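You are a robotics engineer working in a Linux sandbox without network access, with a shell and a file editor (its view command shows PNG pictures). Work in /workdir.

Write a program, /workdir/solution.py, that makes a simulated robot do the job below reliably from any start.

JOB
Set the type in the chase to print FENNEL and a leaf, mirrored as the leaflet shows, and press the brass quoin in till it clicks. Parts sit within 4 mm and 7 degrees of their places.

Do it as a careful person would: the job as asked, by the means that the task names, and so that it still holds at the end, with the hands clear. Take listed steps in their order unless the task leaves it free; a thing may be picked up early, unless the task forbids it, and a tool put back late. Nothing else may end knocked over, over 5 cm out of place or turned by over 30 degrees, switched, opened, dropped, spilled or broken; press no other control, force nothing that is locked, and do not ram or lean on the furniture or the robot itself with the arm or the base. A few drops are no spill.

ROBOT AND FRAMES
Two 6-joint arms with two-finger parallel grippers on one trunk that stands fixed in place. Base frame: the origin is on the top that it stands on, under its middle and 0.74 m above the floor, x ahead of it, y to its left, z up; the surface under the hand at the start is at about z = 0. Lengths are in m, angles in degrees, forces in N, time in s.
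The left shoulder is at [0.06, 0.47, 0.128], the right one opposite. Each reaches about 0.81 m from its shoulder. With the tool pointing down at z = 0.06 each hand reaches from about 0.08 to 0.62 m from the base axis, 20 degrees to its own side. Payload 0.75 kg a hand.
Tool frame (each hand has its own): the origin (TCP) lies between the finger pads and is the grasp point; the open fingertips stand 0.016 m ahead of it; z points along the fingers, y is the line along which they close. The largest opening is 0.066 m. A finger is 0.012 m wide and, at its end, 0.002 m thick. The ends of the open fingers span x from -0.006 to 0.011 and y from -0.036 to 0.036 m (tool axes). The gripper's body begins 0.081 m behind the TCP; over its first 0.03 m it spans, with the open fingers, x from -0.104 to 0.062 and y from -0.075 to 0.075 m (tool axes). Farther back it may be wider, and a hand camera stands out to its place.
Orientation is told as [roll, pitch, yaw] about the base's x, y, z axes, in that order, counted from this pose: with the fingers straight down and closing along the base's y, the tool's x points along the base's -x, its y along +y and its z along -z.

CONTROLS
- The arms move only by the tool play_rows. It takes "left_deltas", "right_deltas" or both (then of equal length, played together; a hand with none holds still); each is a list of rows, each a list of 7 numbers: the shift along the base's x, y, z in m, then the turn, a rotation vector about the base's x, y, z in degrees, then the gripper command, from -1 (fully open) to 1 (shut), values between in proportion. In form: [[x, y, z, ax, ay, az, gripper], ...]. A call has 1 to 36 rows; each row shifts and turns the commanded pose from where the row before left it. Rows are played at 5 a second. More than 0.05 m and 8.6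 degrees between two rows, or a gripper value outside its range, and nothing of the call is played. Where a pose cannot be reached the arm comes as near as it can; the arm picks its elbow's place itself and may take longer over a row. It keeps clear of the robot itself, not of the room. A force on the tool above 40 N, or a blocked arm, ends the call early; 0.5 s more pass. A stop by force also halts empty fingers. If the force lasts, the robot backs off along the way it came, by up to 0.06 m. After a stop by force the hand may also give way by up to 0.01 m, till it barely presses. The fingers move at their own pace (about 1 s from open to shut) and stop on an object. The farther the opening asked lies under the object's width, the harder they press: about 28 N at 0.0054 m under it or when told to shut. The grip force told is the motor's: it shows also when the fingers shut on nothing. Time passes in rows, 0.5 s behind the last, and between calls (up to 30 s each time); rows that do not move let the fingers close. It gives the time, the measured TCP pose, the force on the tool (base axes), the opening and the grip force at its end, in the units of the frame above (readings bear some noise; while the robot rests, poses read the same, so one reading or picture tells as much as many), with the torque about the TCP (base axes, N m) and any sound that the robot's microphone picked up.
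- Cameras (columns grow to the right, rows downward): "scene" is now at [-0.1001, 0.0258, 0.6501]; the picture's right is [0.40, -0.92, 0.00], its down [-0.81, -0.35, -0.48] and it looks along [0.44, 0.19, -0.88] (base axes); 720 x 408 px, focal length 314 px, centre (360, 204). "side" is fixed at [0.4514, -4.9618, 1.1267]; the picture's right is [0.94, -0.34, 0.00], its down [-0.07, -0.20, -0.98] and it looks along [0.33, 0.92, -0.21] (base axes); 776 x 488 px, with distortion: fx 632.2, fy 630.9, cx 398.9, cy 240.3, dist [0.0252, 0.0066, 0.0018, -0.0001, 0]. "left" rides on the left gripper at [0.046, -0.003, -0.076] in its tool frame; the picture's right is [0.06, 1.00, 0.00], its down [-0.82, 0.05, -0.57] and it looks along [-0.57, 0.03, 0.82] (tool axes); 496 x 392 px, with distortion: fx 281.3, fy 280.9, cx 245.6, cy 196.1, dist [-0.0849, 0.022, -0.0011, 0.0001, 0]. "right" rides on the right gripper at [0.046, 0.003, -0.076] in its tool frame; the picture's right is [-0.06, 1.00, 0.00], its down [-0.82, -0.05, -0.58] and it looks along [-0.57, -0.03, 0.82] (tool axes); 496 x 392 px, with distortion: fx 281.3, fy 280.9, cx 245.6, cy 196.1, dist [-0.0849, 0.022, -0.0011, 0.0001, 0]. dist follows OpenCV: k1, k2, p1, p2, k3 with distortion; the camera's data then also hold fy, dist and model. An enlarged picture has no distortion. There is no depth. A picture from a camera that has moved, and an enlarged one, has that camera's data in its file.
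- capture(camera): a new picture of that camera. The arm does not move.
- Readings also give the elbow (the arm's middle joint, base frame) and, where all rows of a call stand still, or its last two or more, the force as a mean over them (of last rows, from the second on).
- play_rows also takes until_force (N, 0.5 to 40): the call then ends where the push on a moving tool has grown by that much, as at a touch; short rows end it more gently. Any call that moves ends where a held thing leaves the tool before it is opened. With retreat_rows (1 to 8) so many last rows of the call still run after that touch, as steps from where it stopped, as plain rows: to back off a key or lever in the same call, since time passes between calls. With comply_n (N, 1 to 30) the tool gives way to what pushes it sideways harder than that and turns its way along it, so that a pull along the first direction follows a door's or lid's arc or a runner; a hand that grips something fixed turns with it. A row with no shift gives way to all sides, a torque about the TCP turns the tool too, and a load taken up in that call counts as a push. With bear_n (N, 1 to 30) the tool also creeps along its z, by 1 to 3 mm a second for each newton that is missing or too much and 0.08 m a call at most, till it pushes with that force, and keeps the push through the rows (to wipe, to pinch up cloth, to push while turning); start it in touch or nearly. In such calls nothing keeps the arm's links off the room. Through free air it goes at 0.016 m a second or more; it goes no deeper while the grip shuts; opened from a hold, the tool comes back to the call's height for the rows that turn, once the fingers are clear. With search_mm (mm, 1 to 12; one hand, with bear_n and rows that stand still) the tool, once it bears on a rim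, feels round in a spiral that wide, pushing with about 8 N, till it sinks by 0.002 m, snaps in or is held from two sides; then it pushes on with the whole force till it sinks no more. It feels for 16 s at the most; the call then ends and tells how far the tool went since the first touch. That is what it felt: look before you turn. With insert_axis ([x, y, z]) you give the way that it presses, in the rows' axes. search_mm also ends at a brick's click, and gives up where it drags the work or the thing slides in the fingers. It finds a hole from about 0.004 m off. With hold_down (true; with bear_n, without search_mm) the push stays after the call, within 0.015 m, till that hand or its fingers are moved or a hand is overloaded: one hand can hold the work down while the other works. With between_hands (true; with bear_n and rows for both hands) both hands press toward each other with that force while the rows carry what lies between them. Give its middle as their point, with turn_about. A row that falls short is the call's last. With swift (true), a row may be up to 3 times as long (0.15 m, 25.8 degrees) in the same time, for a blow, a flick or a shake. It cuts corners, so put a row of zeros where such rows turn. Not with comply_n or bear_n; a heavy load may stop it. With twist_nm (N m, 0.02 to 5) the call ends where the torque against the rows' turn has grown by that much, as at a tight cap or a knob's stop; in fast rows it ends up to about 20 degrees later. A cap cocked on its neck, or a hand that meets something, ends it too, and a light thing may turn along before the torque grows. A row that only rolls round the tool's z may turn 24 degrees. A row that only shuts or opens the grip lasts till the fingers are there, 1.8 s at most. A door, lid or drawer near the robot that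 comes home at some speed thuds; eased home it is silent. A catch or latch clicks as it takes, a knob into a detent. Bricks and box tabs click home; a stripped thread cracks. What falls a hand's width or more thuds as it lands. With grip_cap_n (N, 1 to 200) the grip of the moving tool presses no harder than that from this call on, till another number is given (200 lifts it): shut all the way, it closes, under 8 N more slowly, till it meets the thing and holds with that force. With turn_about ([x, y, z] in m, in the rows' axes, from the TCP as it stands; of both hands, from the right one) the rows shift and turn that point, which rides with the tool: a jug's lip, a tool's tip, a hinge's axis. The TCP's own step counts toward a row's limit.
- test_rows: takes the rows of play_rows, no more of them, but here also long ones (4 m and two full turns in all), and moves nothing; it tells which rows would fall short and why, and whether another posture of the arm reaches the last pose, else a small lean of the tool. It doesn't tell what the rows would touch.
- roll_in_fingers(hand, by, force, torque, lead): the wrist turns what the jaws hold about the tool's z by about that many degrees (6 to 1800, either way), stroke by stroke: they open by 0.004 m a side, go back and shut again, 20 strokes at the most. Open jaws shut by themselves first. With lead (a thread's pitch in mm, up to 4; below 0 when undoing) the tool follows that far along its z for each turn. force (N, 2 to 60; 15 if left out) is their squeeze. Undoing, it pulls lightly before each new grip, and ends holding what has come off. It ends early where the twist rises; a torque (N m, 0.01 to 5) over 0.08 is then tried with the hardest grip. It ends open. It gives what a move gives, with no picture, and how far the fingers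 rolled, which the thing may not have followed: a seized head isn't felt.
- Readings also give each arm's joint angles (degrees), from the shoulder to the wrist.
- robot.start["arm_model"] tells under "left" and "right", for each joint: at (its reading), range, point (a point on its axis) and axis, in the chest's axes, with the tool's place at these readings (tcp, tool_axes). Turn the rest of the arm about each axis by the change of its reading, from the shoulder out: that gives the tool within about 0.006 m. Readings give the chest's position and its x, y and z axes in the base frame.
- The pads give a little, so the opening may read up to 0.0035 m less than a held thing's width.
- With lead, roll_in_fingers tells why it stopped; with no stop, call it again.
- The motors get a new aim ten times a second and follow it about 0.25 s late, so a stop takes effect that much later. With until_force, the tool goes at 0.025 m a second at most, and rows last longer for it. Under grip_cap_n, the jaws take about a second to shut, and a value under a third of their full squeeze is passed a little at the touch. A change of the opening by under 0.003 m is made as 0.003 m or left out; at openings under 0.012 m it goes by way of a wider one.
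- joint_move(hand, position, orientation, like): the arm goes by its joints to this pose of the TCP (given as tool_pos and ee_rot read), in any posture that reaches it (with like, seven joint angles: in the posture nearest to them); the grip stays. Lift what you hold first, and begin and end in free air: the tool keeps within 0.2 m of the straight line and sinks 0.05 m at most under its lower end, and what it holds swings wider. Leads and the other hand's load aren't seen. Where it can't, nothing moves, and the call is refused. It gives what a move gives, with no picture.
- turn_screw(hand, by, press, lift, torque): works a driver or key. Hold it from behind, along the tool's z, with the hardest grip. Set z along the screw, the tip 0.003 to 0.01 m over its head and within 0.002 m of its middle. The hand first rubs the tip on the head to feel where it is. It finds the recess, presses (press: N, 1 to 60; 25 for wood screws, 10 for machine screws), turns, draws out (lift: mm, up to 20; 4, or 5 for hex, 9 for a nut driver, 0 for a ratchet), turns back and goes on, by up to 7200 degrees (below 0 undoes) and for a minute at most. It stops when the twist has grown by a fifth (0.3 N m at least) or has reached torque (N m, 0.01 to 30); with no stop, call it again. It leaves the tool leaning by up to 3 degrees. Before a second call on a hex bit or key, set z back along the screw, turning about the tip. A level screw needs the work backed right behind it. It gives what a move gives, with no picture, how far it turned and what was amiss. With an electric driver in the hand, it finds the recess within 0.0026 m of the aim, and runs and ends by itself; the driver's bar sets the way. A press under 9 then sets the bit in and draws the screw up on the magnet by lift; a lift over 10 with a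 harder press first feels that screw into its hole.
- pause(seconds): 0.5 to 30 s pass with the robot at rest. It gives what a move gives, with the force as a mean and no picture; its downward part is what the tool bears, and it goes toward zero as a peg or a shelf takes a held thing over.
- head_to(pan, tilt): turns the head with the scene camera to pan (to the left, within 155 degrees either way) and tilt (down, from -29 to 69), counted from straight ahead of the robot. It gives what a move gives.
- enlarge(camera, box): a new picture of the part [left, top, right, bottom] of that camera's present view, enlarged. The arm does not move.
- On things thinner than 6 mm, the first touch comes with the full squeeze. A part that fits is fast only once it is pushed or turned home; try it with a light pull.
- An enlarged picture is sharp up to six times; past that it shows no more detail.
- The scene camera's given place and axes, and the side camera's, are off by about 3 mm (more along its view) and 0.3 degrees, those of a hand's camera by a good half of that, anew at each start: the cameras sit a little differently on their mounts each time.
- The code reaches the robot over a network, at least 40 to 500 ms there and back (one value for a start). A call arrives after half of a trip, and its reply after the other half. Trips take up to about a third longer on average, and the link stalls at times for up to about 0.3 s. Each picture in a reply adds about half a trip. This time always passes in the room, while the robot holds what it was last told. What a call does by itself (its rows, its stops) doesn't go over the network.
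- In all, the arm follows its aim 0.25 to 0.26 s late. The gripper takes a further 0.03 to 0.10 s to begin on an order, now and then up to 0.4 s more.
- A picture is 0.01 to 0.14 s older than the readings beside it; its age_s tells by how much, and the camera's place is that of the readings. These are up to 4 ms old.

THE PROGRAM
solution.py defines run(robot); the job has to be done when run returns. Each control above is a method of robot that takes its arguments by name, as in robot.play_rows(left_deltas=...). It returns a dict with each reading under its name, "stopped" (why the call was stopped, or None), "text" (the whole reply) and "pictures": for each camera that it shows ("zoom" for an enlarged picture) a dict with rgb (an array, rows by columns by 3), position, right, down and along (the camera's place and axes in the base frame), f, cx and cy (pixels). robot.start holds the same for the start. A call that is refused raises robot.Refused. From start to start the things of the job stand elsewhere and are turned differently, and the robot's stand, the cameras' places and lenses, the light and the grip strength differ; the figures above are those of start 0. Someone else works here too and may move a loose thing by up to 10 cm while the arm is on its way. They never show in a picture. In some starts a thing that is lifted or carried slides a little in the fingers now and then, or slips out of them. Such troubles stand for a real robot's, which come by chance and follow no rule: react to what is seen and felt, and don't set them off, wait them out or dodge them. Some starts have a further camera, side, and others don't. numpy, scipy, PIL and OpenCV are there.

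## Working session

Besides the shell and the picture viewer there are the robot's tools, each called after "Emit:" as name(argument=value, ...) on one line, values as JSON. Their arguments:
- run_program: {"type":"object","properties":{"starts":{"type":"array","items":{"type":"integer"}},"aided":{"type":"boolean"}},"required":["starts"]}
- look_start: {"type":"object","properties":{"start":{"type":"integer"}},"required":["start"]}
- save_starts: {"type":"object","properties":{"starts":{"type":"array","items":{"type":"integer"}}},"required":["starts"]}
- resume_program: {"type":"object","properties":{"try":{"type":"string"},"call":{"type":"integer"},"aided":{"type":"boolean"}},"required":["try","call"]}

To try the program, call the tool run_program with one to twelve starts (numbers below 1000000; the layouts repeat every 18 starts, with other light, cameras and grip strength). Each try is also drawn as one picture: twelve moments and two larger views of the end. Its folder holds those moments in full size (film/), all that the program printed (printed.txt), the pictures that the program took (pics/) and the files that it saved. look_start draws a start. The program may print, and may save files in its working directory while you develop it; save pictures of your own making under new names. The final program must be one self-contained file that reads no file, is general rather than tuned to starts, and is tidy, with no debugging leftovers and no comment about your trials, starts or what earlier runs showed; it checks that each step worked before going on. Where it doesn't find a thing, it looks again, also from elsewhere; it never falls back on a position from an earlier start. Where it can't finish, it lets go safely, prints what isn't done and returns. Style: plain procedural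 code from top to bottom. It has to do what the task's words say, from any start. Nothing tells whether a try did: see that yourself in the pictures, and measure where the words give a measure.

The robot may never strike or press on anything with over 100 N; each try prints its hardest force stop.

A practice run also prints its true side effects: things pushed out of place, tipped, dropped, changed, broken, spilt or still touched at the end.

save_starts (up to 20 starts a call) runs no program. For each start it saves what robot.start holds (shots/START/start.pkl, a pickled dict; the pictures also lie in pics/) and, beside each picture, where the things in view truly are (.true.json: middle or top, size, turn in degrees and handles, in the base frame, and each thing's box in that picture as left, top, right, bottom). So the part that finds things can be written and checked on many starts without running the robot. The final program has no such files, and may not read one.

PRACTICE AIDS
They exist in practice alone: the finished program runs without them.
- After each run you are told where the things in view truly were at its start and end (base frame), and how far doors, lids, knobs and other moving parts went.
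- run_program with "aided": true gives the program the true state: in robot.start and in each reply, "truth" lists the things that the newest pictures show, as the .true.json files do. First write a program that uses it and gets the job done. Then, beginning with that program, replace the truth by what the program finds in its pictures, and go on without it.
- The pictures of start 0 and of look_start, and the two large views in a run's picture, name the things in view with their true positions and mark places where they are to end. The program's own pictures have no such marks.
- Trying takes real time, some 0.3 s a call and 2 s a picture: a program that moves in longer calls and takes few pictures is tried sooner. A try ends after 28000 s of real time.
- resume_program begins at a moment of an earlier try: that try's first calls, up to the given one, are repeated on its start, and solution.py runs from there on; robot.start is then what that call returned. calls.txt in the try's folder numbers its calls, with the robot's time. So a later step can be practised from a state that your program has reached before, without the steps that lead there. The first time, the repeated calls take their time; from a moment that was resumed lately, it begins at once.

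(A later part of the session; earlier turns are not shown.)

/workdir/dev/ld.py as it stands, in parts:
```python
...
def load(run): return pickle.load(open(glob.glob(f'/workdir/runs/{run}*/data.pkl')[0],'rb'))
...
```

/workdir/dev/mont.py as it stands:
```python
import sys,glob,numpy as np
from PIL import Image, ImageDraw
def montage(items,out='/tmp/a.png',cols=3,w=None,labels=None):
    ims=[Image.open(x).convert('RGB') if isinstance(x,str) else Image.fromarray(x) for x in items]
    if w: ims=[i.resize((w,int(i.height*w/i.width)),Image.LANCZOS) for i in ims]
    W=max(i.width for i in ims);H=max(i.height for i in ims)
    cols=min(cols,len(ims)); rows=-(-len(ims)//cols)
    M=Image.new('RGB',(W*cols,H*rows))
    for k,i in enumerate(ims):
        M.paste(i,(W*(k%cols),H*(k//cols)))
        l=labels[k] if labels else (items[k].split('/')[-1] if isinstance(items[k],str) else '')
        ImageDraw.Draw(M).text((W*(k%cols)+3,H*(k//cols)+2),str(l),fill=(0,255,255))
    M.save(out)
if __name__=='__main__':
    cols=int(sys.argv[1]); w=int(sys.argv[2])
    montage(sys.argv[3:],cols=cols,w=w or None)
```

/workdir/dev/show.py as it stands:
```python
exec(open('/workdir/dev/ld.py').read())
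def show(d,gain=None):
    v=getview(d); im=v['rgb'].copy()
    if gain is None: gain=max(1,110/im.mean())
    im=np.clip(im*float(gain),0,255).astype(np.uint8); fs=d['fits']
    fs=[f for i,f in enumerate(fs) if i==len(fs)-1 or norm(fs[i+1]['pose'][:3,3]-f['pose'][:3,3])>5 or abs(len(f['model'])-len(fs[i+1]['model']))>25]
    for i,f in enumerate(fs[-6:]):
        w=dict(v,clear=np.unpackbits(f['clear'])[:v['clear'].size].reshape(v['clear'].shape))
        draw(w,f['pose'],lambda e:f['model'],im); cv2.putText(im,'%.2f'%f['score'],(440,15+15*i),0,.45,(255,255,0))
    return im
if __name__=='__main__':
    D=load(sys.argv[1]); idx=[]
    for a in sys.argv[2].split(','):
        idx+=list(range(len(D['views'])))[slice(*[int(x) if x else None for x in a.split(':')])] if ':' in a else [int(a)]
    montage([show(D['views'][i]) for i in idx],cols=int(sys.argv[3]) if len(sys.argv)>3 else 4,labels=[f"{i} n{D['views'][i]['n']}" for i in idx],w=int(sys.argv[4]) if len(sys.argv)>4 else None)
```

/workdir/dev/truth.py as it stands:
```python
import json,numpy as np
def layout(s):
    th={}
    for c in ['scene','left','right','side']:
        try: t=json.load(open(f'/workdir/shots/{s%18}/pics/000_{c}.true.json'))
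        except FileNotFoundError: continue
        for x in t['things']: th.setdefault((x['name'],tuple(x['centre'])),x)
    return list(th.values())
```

```bash
cd /workdir && for s in 11 7 6; do echo == $s; grep -v '^left\|^right\|^chest' runs/013_start$s/printed.txt | cut -c1-190 | grep -v "  look" | head -70; done
```

```text
== 11
True
chase 0.76 [-4.17 -2.19  4.07 -1.11  0.81 -0.79] -> [-0.    0.01  0.19 -0.01  0.11 -0.  ] [ -0.     0.18   0.15  -1.3    0.07   0.02 274.54 103.65 -91.13]
chase 0.78 [ 1.91 -1.18 -0.7  -0.52  0.67 -0.1 ] -> [-0.03 -0.35 -0.1  -0.32  0.23 -0.07] [ -0.01   0.16   0.12  -1.74   0.13   1.37 278.7  104.61 -89.91]
chase 0.77 [-1.07 -1.33  0.29  0.15 -0.71 -0.11] -> [-0.45 -0.75  0.13  0.08 -0.48 -0.04] [ -0.02   0.2    0.1   -1.49   0.19   1.24 277.21 103.68 -89.98]
 piece F 0.82 [ 1.5   3.28 -2.36  0.24  0.62  0.04]
 piece F 0.89 [ 0.05 -0.77  0.98  0.17  0.4  -0.2 ]
 grip 28.8 30.7 [-2.38 -1.8  -9.21 -0.13 -0.25 -0.23]
 in hand 0.87 [ 0.69  0.41 -0.88 -0.72 -0.05 -0.29] 28.8
      [-53.06   0.79  17.46  -9.67  -0.14  -0.05] [2.5, -2.8, 6.1]
      [-54.24   2.97  14.71 -10.59   0.43  -0.49] [-16.2, 12.6, 1.9]
      [-51.68   0.77  10.55  -0.61   0.25  -0.27] [5.1, -11.1, -2.8]
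      [-51.22   0.65  10.34   0.09  -0.37  -0.2 ] [3.5, -11.4, 2.6]
IN 10 -55 [-51.22   0.65  10.34   0.09  -0.37  -0.2 ] [3.5, -11.4, 2.6]
IN 10 -20 [-17.53   0.53   9.83  -0.15  -0.14  -0.09] [2.0, -8.3, 17.7]
IN 10 20 [21.62  0.53  9.83  0.05  0.08 -0.15] [2.8, -7.1, 17.1]
IN 10 60 [60.85  0.84  9.98  0.25 -0.3   0.15] [-6.8, 9.7, 11.5]
      [-41.09  -2.06  18.42  -6.99   0.02  -0.31] [2.4, -1.6, 10.8]
      [-42.31   1.84  14.89  -7.8    0.67  -0.56] [-13.2, 10.9, 1.1]
      [-38.83   0.66  10.6   -0.94   0.24   0.03] [6.0, -12.2, -2.2]
      [-38.6    0.5   10.31  -0.05  -0.18   0.02] [4.4, -11.5, 5.6]
IN 7 -40 [-38.6    0.5   10.31  -0.05  -0.18   0.02] [4.4, -11.5, 5.6]
IN 7 0 [ 1.74  0.49  9.94  0.01 -0.32 -0.02] [2.3, -7.4, 17.5]
IN 7 40 [42.05  0.37  9.43  0.09 -0.2  -0.08] [-0.1, -1.6, 12.1]
IN 7 80 [80.39  0.21 10.4   0.25 -0.33 -0.21] [2.8, -8.5, 15.1]
 piece quoin 0.83 [ 3.37  0.26 -0.59  0.71  0.37  0.37]
 piece quoin 0.87 [-0.65  0.44  0.98  0.17 -0.61 -0.  ]
 grip 29.2 30.5 [-4.27 -1.28 -7.92 -0.23  0.02  0.77]
 in hand 0.95 [-0.18  0.31  0.05 -0.12  0.18 -0.1 ] 29.2
      [-84.27   0.4   18.43  -9.94   0.07   0.33] [1.4, -1.7, 4.5]
      [-85.29   2.96  16.3  -11.06   0.75  -0.1 ] [-11.8, 8.9, 0.3]
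      [-83.79   0.46  16.96  -0.69   0.08   0.07] [5.9, -6.2, 1.2]
      [-86.24   0.28  17.14  -0.11  -0.73  -0.05] [7.5, -15.8, -2.9]
      [-86.13   0.04  12.96   0.28  -0.65   0.03] [2.0, -2.5, 5.8]
      [-86.04   0.02  10.55   0.19  -0.66   0.42] [-7.4, 7.3, 8.2]
      [-85.33   0.02  10.47   0.47  -0.55  -0.37] [-3.5, 3.8, 19.8]
      [-85.38  -0.61   8.76   0.48  -0.77   0.12] [-2.7, 0.9, 29.9]
clock: 152.5
head pan, tilt: [22.1, 60.5]
heard: snap
calls 106 views 29 cpu 4 clock [158.0]
== 7
True
chase 0.76 [ 6.82  6.06 -2.    1.58 -0.57  1.87] -> [ 0.09  0.1   0.16  0.06 -0.04  0.01] [  0.     0.05   0.04   1.51  -0.83  -0.04 279.72 147.19 -87.71]
chase 0.79 [-4.12  1.12 -0.34 -0.32  0.1   0.  ] -> [-0.19  0.35 -0.07 -0.15  0.    0.01] [ -0.03   0.02   0.03   1.26  -0.73  -2.1  276.7  148.51 -89.82]
chase 0.77 [-0.37 -1.83 -0.06  0.1  -0.76  0.01] -> [-0.07 -1.04 -0.12  0.06 -0.53  0.03] [ -0.03   0.03   0.04   1.49  -0.63  -2.27 275.29 147.52 -89.89]
 piece F 0.77 [ 1.05 -0.47  1.73 -1.22  0.12  0.72]
 piece F 0.05 [ 4.29  3.84  0.54 -0.46  0.07 -0.59]
 grip 0.0 24.5 [-2.37 -0.47 -9.25 -0.18  0.07  0.26]
 in hand 0.1 [ 3.45  5.65 -0.14 -0.05 -0.52 -0.02] 0.0
      [-55.84  -1.4   17.55 -10.29  -0.01   0.15] [0.3, -1.5, 5.4]
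      [-59.93   8.09  14.69  -9.98   0.51  -0.12] [-9.7, 9.2, -0.9]
      [-56.47   5.65  13.11   0.33  -0.08  -0.05] [9.9, -11.0, -2.4]
      [-55.55   2.51   5.03   0.15  -0.36   0.39] [0.9, 0.6, 6.3]
IN 10 -55 [-55.55   2.51   5.03   0.15  -0.36   0.39] [0.9, 0.6, 6.3]
IN 10 -20 [-19.57   4.57   6.52   0.59   0.05  -0.2 ] [3.2, -1.3, 6.5]
IN 10 20 [21.03  4.54  7.81  0.49 -0.15  0.07] [2.6, -2.2, 6.2]
IN 10 60 [57.45  3.08  3.87  0.29  0.38 -0.42] [3.6, -5.1, 4.0]
      [-39.91  -1.97  17.6   -6.93   0.21  -0.22] [2.6, -2.1, 6.9]
      [-40.87   4.59  15.31  -7.61   0.47  -0.3 ] [-7.0, 6.8, 1.6]
      [-38.9    3.8   13.74   0.24  -0.12  -0.1 ] [8.9, -11.9, -3.5]
      [-39.82   1.95   7.8   -0.25  -0.04  -0.18] [0.2, -1.3, 10.1]
IN 7 -40 [-39.82   1.95   7.8   -0.25  -0.04  -0.18] [0.2, -1.3, 10.1]
IN 7 0 [ 2.47  2.93  9.2   0.61 -0.33 -0.03] [2.0, -1.5, 6.8]
IN 7 40 [39.63  2.79  8.41  0.36  0.1  -0.52] [2.4, -3.7, 12.8]
IN 7 80 [78.28  5.52  8.78  0.43  0.13 -0.3 ] [2.7, -3.6, 11.1]
 piece quoin 0.89 [-0.19  0.21 -1.14 -0.46  0.46  0.23]
 piece quoin 0.95 [-0.56 -0.45  0.36 -0.3  -0.42 -0.33]
 grip 29.0 33.1 [-3.55  3.12 -8.99 -1.35 -0.33  0.75]
 in hand 0.97 [-0.17  0.22 -0.62 -0.76  0.15  0.18] 29.0
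      [-84.54   1.05  20.07  -9.69  -0.32  -0.24] [1.0, -2.1, 5.5]
      [-86.19   3.92  19.14 -10.7    0.44  -0.17] [-16.0, 10.4, 2.1]
      [-85.35   1.19  15.96  -0.41   0.22   0.03] [5.4, -10.0, -5.0]
      [-92.45   4.07  18.93   0.63  -0.26  -0.38] [8.2, -12.1, -2.6]
      [-92.04   3.99  18.54   0.84  -0.45   0.03] [-4.5, 10.3, 17.9]
      [-89.9    4.02  18.13   1.04  -0.84   0.14] [-5.4, 13.9, 21.8]
      [-85.69   4.36  17.32   1.65  -1.3    0.55] [-6.5, 11.3, 27.5]
   !! 114 stopped in row 9 (left hand): the force on the tool passed its limit at 43 N (the readings are from after the stop); the commanded pose is now the measured one []
      [-85.91   4.41  16.82   1.85  -1.29   0.36] [0.3, 0.9, 1.7]
clock: 183.4
stops so far: 1, the hardest at 43 N
stopped in row 9 (left hand): the force on the tool passed its limit at 43 N (the readings are from after the stop); the commanded pose is now the measured one
calls 119 views 29 cpu 4 clock [188.1]
== 6
True
chase 0.75 [ 5.66  7.77 -5.36  2.94 -3.17 -2.39] -> [ 0.35  0.01  0.69  0.02 -0.54 -0.  ] [ -0.    -0.08  -0.07   4.04  -0.43  -0.08 266.56  91.19 -91.36]
chase 0.8 [ 0.35  1.71 -1.87 -0.22  0.82 -0.06] -> [ 0.11  0.4  -0.57 -0.19  0.09 -0.06] [ -0.04  -0.21  -0.09   3.35  -0.57   0.26 270.92  93.32 -91.16]
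chase 0.74 [ 0.44 -0.88  0.38  0.32 -0.29 -0.01] -> [ 0.27 -0.38  0.19  0.19 -0.28  0.  ] [ -0.    -0.16  -0.09   3.44  -0.7   -0.12 270.56  92.08 -91.55]
 piece F 0.74 [  1.18 -10.65   2.18  -1.78   0.21  -0.93]
 piece F 0.76 [ 0.27 -0.15 -1.11 -0.69  0.4  -0.18]
 grip 29.0 25.8 [-2.88  0.23 -7.54 -0.31 -0.05 -0.22]
 in hand 0.8 [ 0.59  0.26  0.7   1.02 -0.69  0.15] 29.0
      [-54.02   1.18  20.43  -9.54  -0.19  -0.44] [1.9, -2.0, 5.0]
      [-54.75   3.71  18.99 -10.42   0.19  -0.31] [-14.1, 12.1, 1.6]
      [-52.83   0.53  15.03  -0.41  -0.38  -0.06] [3.7, -12.3, -1.5]
      [-53.39   0.47  11.2    0.    -0.56   0.08] [-2.1, -4.9, 13.7]
IN 10 -55 [-53.39   0.47  11.2    0.    -0.56   0.08] [-2.1, -4.9, 13.7]
IN 10 -20 [-16.13   0.42  11.08   0.16  -0.42  -0.27] [0.8, -5.5, 14.5]
OUT 10 20 [ 2.1  -2.34 43.63 -5.84  0.47 -0.91] [-7.3, 10.9, -3.9]
OUT 10 60 [ 1.78 -1.32 43.37 -6.19  0.61 -0.99] [-5.1, 5.2, -3.7]
      [-40.25  -1.63  18.92  -7.21  -0.13   0.29] [1.5, -2.0, 10.8]
      [-42.14   2.48  15.83  -7.64   0.39  -0.58] [-12.8, 12.3, 0.7]
      [-38.38   0.52  11.65  -0.68   0.25  -0.43] [6.1, -13.2, -1.8]
      [-38.5    0.41  10.58  -0.07  -0.54  -0.29] [1.7, -9.6, 8.2]
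IN 7 -40 [-38.5    0.41  10.58  -0.07  -0.54  -0.29] [1.7, -9.6, 8.2]
IN 7 0 [ 0.71  0.58 10.18  0.15  0.02 -0.63] [-0.5, -2.3, 13.5]
OUT 7 40 [-1.95 -1.12 44.01 -0.28  0.33  0.34] [1.5, -1.3, -7.5]
   !! 84 stopped in row 4 (left hand): the force on the tool passed its limit at 40 N (the readings are from after the stop) (hand on the other arm); the commanded pose is now the measured o
OUT 7 80 [-11.24  -2.49  36.75   5.16   2.61  -0.04] [3.0, -4.6, 5.0]
   !! 102 stopped in row 9 (left hand): the force on the tool passed its limit at 40 N (the readings are from after the stop) (hand on the other arm); the commanded pose is now the measured 
 piece quoin 0.79 [-6.58 -6.97 -2.14 -0.2  -0.06 -1.54]
 piece quoin 0.96 [-0.11  1.08  0.34  0.15 -0.81  0.66]
 grip 29.7 26.6 [-3.35 -0.   -7.24 -0.35 -0.19  0.26]
 in hand 0.98 [0.29 0.31 1.24 0.05 0.25 0.06] 29.7
      [ 41.9  -50.58  56.51  -3.95  -0.41  -6.67] [4.6, -13.3, -2.8]
   !! 124 stopped in row 4 (left hand): the arm was blocked (hand on the other arm); the commanded pose is now the measured one []
      [130.89 -76.32  84.59  -0.07  -0.95 -10.47] [3.6, -21.1, -0.1]
      [-36.01  -1.71  42.34  -0.07  -0.69   0.64] [8.3, -14.9, -2.0]
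      [-42.67  -3.91  42.53   0.14  -0.67   1.07] [8.4, -14.7, -2.4]
      [-41.38  -6.01  37.76  -0.05  -0.46   0.7 ] [8.6, -14.5, -2.4]
      [-39.05  -6.65  34.65   0.05  -0.54   0.93] [8.5, -14.4, -2.3]
      [-39.11  -6.64  31.16   0.16  -0.71   1.18] [7.6, -14.2, -3.2]
      [-38.82  -7.93  26.7   -0.11  -0.52   0.7 ] [6.1, -13.1, -3.4]
clock: 223.2
head pan, tilt: [-7.3, 59.2]
hardest press of base, trunk or arm so far: 45 N
stops so far: 3, the hardest at 40 N
calls 143 views 29 cpu 5 clock [227.8]
```

View /workdir/runs/013_start6/film.png

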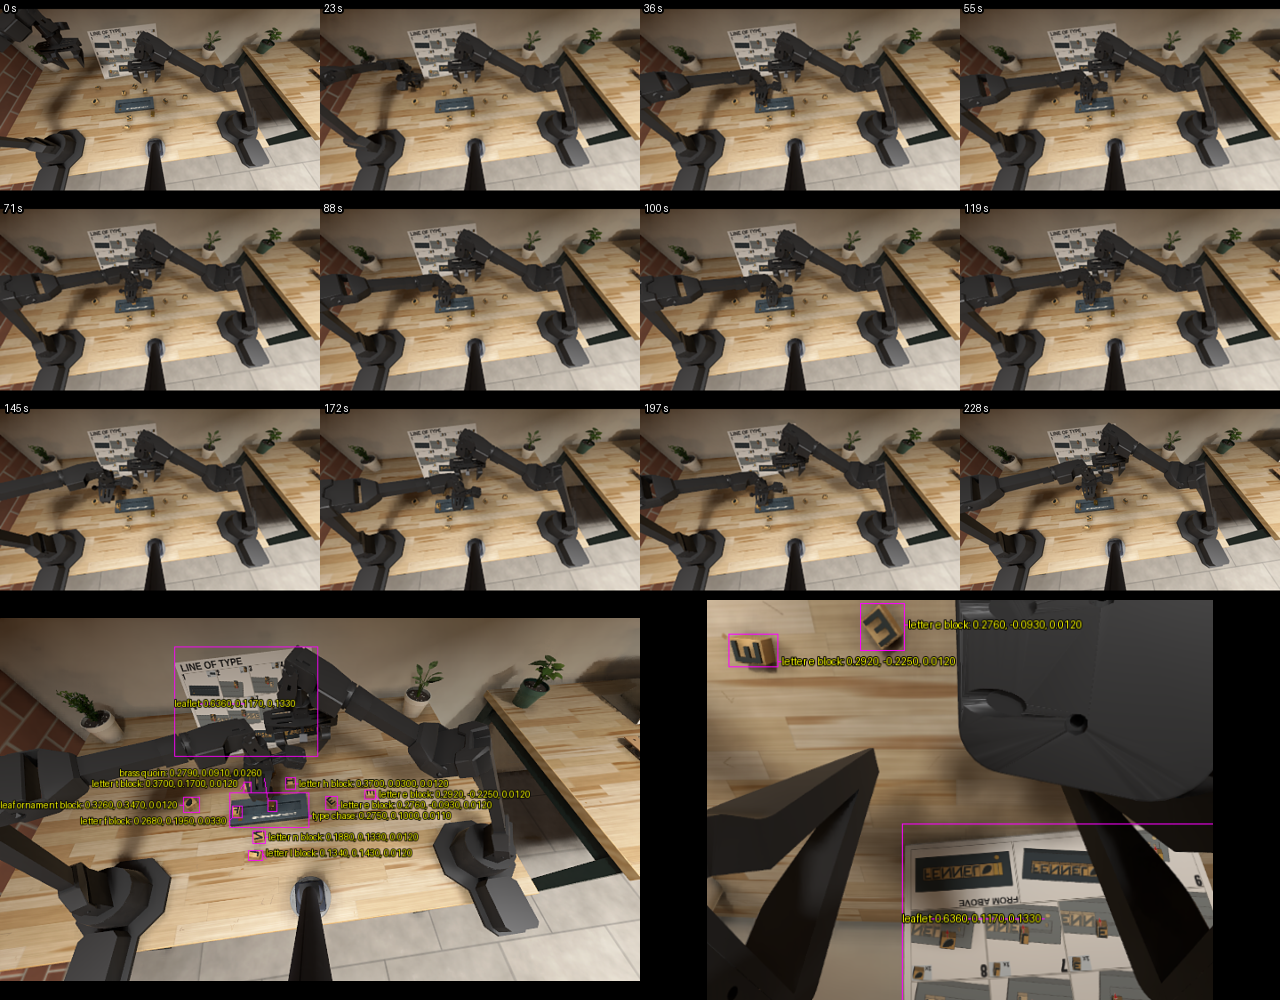

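```bash
cd /workdir && python3 -c "
import pickle
for s in (11,7,6):
  D=pickle.load(open(f'runs/013_start{s}/data.pkl','rb'))
  for l in D['log']:
    t=l['out'].get('text','')
    if 'heard' in t: print(s,l['n'],[x for x in t.split('\n') if 'heard' in x], {k:v for k,v in l['out'].items() if 'heard' in k or 'sound' in k})
print(list(D['log'][0]['out'].keys()))
"; tail -5 runs/013_start11/printed.txt; python3 dev/show.py 013_start11 19:29 4 480
```

```text
11 101 ['heard: snap'] {'heard': 'snap'}
['stopped', 'text', 'clock', 'left_tool_pos', 'left_ee_rot', 'left_wrist_force', 'left_moment', 'left_opening', 'left_gripper_force', 'left_joint angles', 'left_elbow', 'right_tool_pos', 'right_ee_rot', 'right_wrist_force', 'right_moment', 'right_opening', 'right_gripper_force', 'right_joint angles', 'right_elbow', "left joints allow a turn about the tool's z of", 'chest position', 'chest axes', 'head pan, tilt', 'truth']
chest position: [-0.0, -0.0, 0.1281]
chest axes: [[1.0, 0.0, 0.0003], [0.0, 1.0, 0.0002], [-0.0003, -0.0002, 1.0]]
head pan, tilt: [22.1, 60.5]
heard: snap
calls 106 views 29 cpu 4 clock [158.0]
```

View /tmp/a.png

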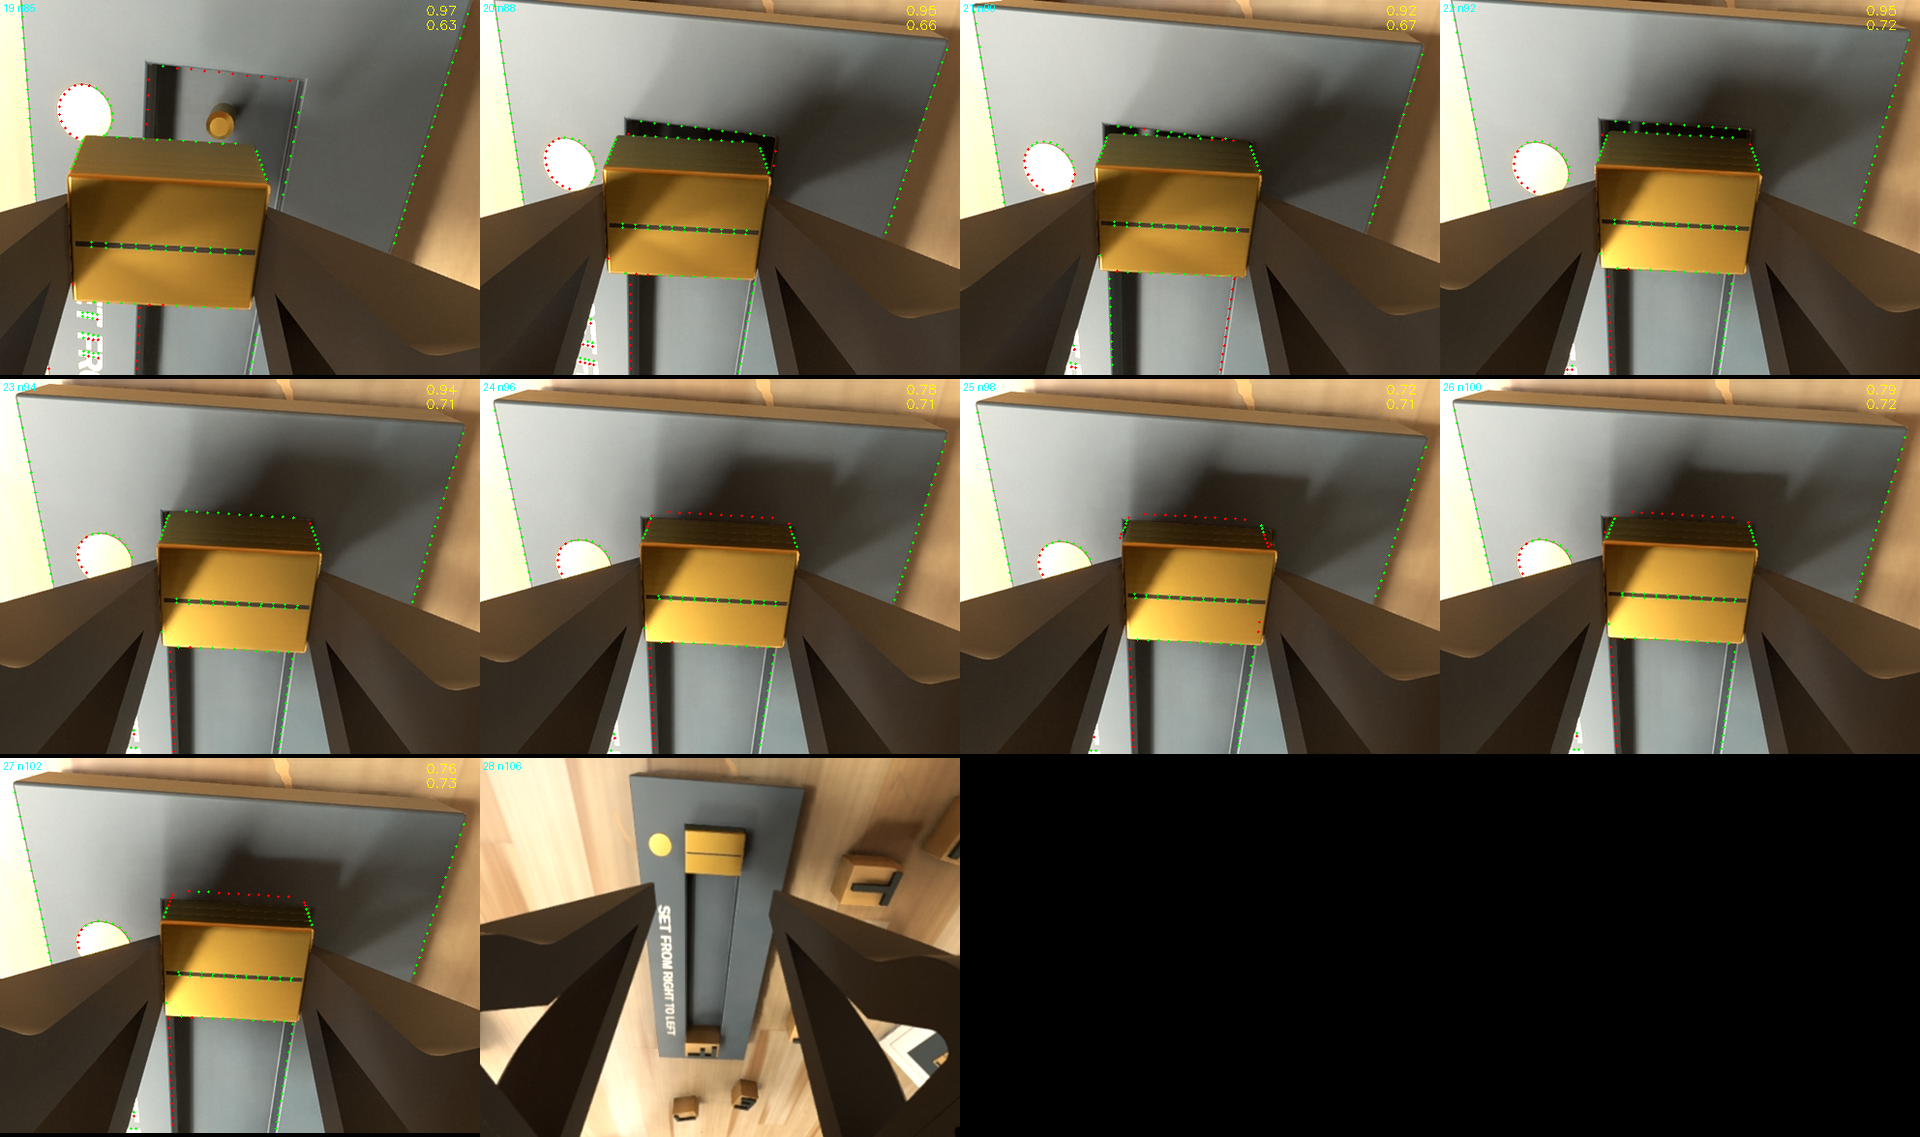

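```bash
cd /workdir && cat > dev/m11.py <<'E'
exec(open('/workdir/dev/ld.py').read())
from truth import layout
D=pickle.load(open('runs/008_start15/data.pkl','rb'))
print(type(D), D.keys() if isinstance(D,dict) else len(D))
L=D['log'] if isinstance(D,dict) else D
for l in L: print(l['tag'],l['hand'],l['read'][l['hand']+'_tool_pos'],l['read'][l['hand']+'_ee_rot'],l['read'][l['hand']+'_opening'],'dist' in l['pic'])
for s in range(18):
    r=pickle.load(open(f'shots/{s}/start.pkl','rb')); print(s,r['left_tool_pos'],r['left_ee_rot'],r['right_tool_pos'],r['right_ee_rot'])
ims=[]
for s in (15,8,13):
    L=pickle.load(open(f'runs/008_start{s}/data.pkl','rb')); L=L['log'] if isinstance(L,dict) else L
    ims+=[l['pic']['rgb'] for l in L if 'dist' in l['pic']][:10]
montage(ims,cols=5,w=380)
E
python3 dev/m11.py
```

```text
<class 'dict'> dict_keys(['log', 'truth', 'model'])
survey left [0.2715, 0.5198, 0.2528] [-1.1, -0.7, -90.2] 0.066 True
survey left [0.264, 0.402, 0.2499] [-1.2, -0.3, -89.8] 0.066 True
survey left [0.2722, 0.2815, 0.2501] [-1.1, 0.0, -89.8] 0.066 True
surveyz left [0.2722, 0.2815, 0.2501] [-1.1, 0.0, -89.8] 0.066 False
survey left [0.2714, 0.1589, 0.2492] [-0.7, 0.1, -90.0] 0.066 True
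survey left [0.2718, 0.0389, 0.25] [-0.6, 0.1, -90.3] 0.066 True
survey right [0.2665, -0.3999, 0.2507] [1.2, -0.2, 89.5] 0.066 True
survey right [0.2703, -0.2812, 0.2488] [1.3, 0.4, 90.5] 0.066 True
surveyz right [0.2703, -0.2812, 0.2488] [1.3, 0.4, 90.5] 0.066 False
survey right [0.2718, -0.1589, 0.2491] [0.9, 0.2, 90.2] 0.066 True
survey right [0.2715, -0.0415, 0.2478] [0.9, 0.4, 89.9] 0.066 True
0 [0.3248, 0.3803, 0.2691] [0.2, 0.3, 0.0] [0.396, -0.4701, 0.2049] [-0.1, 0.5, 0.2]
1 [0.3088, 0.4252, 0.2656] [0.0, 0.4, 0.0] [0.2897, 0.0017, 0.2145] [-0.8, 0.4, 0.1]
2 [0.3321, 0.4726, 0.2534] [0.1, 0.5, 0.1] [0.3956, -0.4696, 0.2043] [-0.1, 0.6, 0.0]
3 [0.2761, 0.3143, 0.3263] [0.2, 0.3, 0.0] [0.2901, 0.0054, 0.2141] [-0.7, 0.4, 0.0]
4 [0.2968, 0.3328, 0.2569] [0.3, 0.4, -0.1] [0.3957, -0.4703, 0.2051] [-0.1, 0.5, 0.1]
5 [0.3467, 0.2984, 0.2974] [0.3, 0.4, -0.1] [0.3487, -0.0596, 0.2149] [-0.6, 0.5, 0.1]
6 [0.3473, 0.3121, 0.292] [0.3, 0.5, -0.1] [0.2903, -0.0019, 0.2142] [-0.7, 0.3, 0.0]
7 [0.3171, 0.4605, 0.3251] [0.0, 0.4, 0.0] [0.3957, -0.4702, 0.205] [-0.2, 0.5, 0.2]
8 [0.3455, 0.4568, 0.3368] [0.0, 0.5, -0.1] [0.3957, -0.4704, 0.2048] [-0.1, 0.6, 0.2]
9 [0.3293, 0.4163, 0.2492] [0.0, 0.4, -0.1] [0.3961, -0.4697, 0.2042] [0.0, 0.6, 0.2]
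10 [0.2987, 0.1914, 0.2682] [0.6, 0.4, 0.0] [0.3513, -0.0445, 0.2144] [-0.7, 0.4, 0.0]
11 [0.3414, 0.3882, 0.3003] [0.2, 0.5, 0.0] [0.3958, -0.4705, 0.2042] [-0.1, 0.6, 0.1]
12 [0.3388, 0.3533, 0.2816] [0.3, 0.3, 0.0] [0.3959, -0.4697, 0.2049] [-0.1, 0.5, 0.1]
13 [0.3231, 0.4182, 0.2535] [0.2, 0.4, -0.1] [0.3957, -0.4702, 0.205] [-0.1, 0.5, 0.2]
14 [0.301, 0.3262, 0.2847] [0.3, 0.3, -0.1] [0.2896, -0.0028, 0.2147] [-0.8, 0.4, 0.1]
15 [0.4065, 0.2561, 0.2167] [0.4, 0.5, 0.0] [0.339, -0.1025, 0.2155] [-0.5, 0.4, 0.2]
16 [0.2881, 0.3873, 0.2589] [0.2, 0.5, 0.0] [0.2898, 0.0095, 0.2137] [-0.7, 0.3, 0.0]
17 [0.328, 0.4843, 0.2589] [-0.1, 0.5, 0.1] [0.29, -0.0021, 0.2142] [-0.8, 0.4, 0.1]
```

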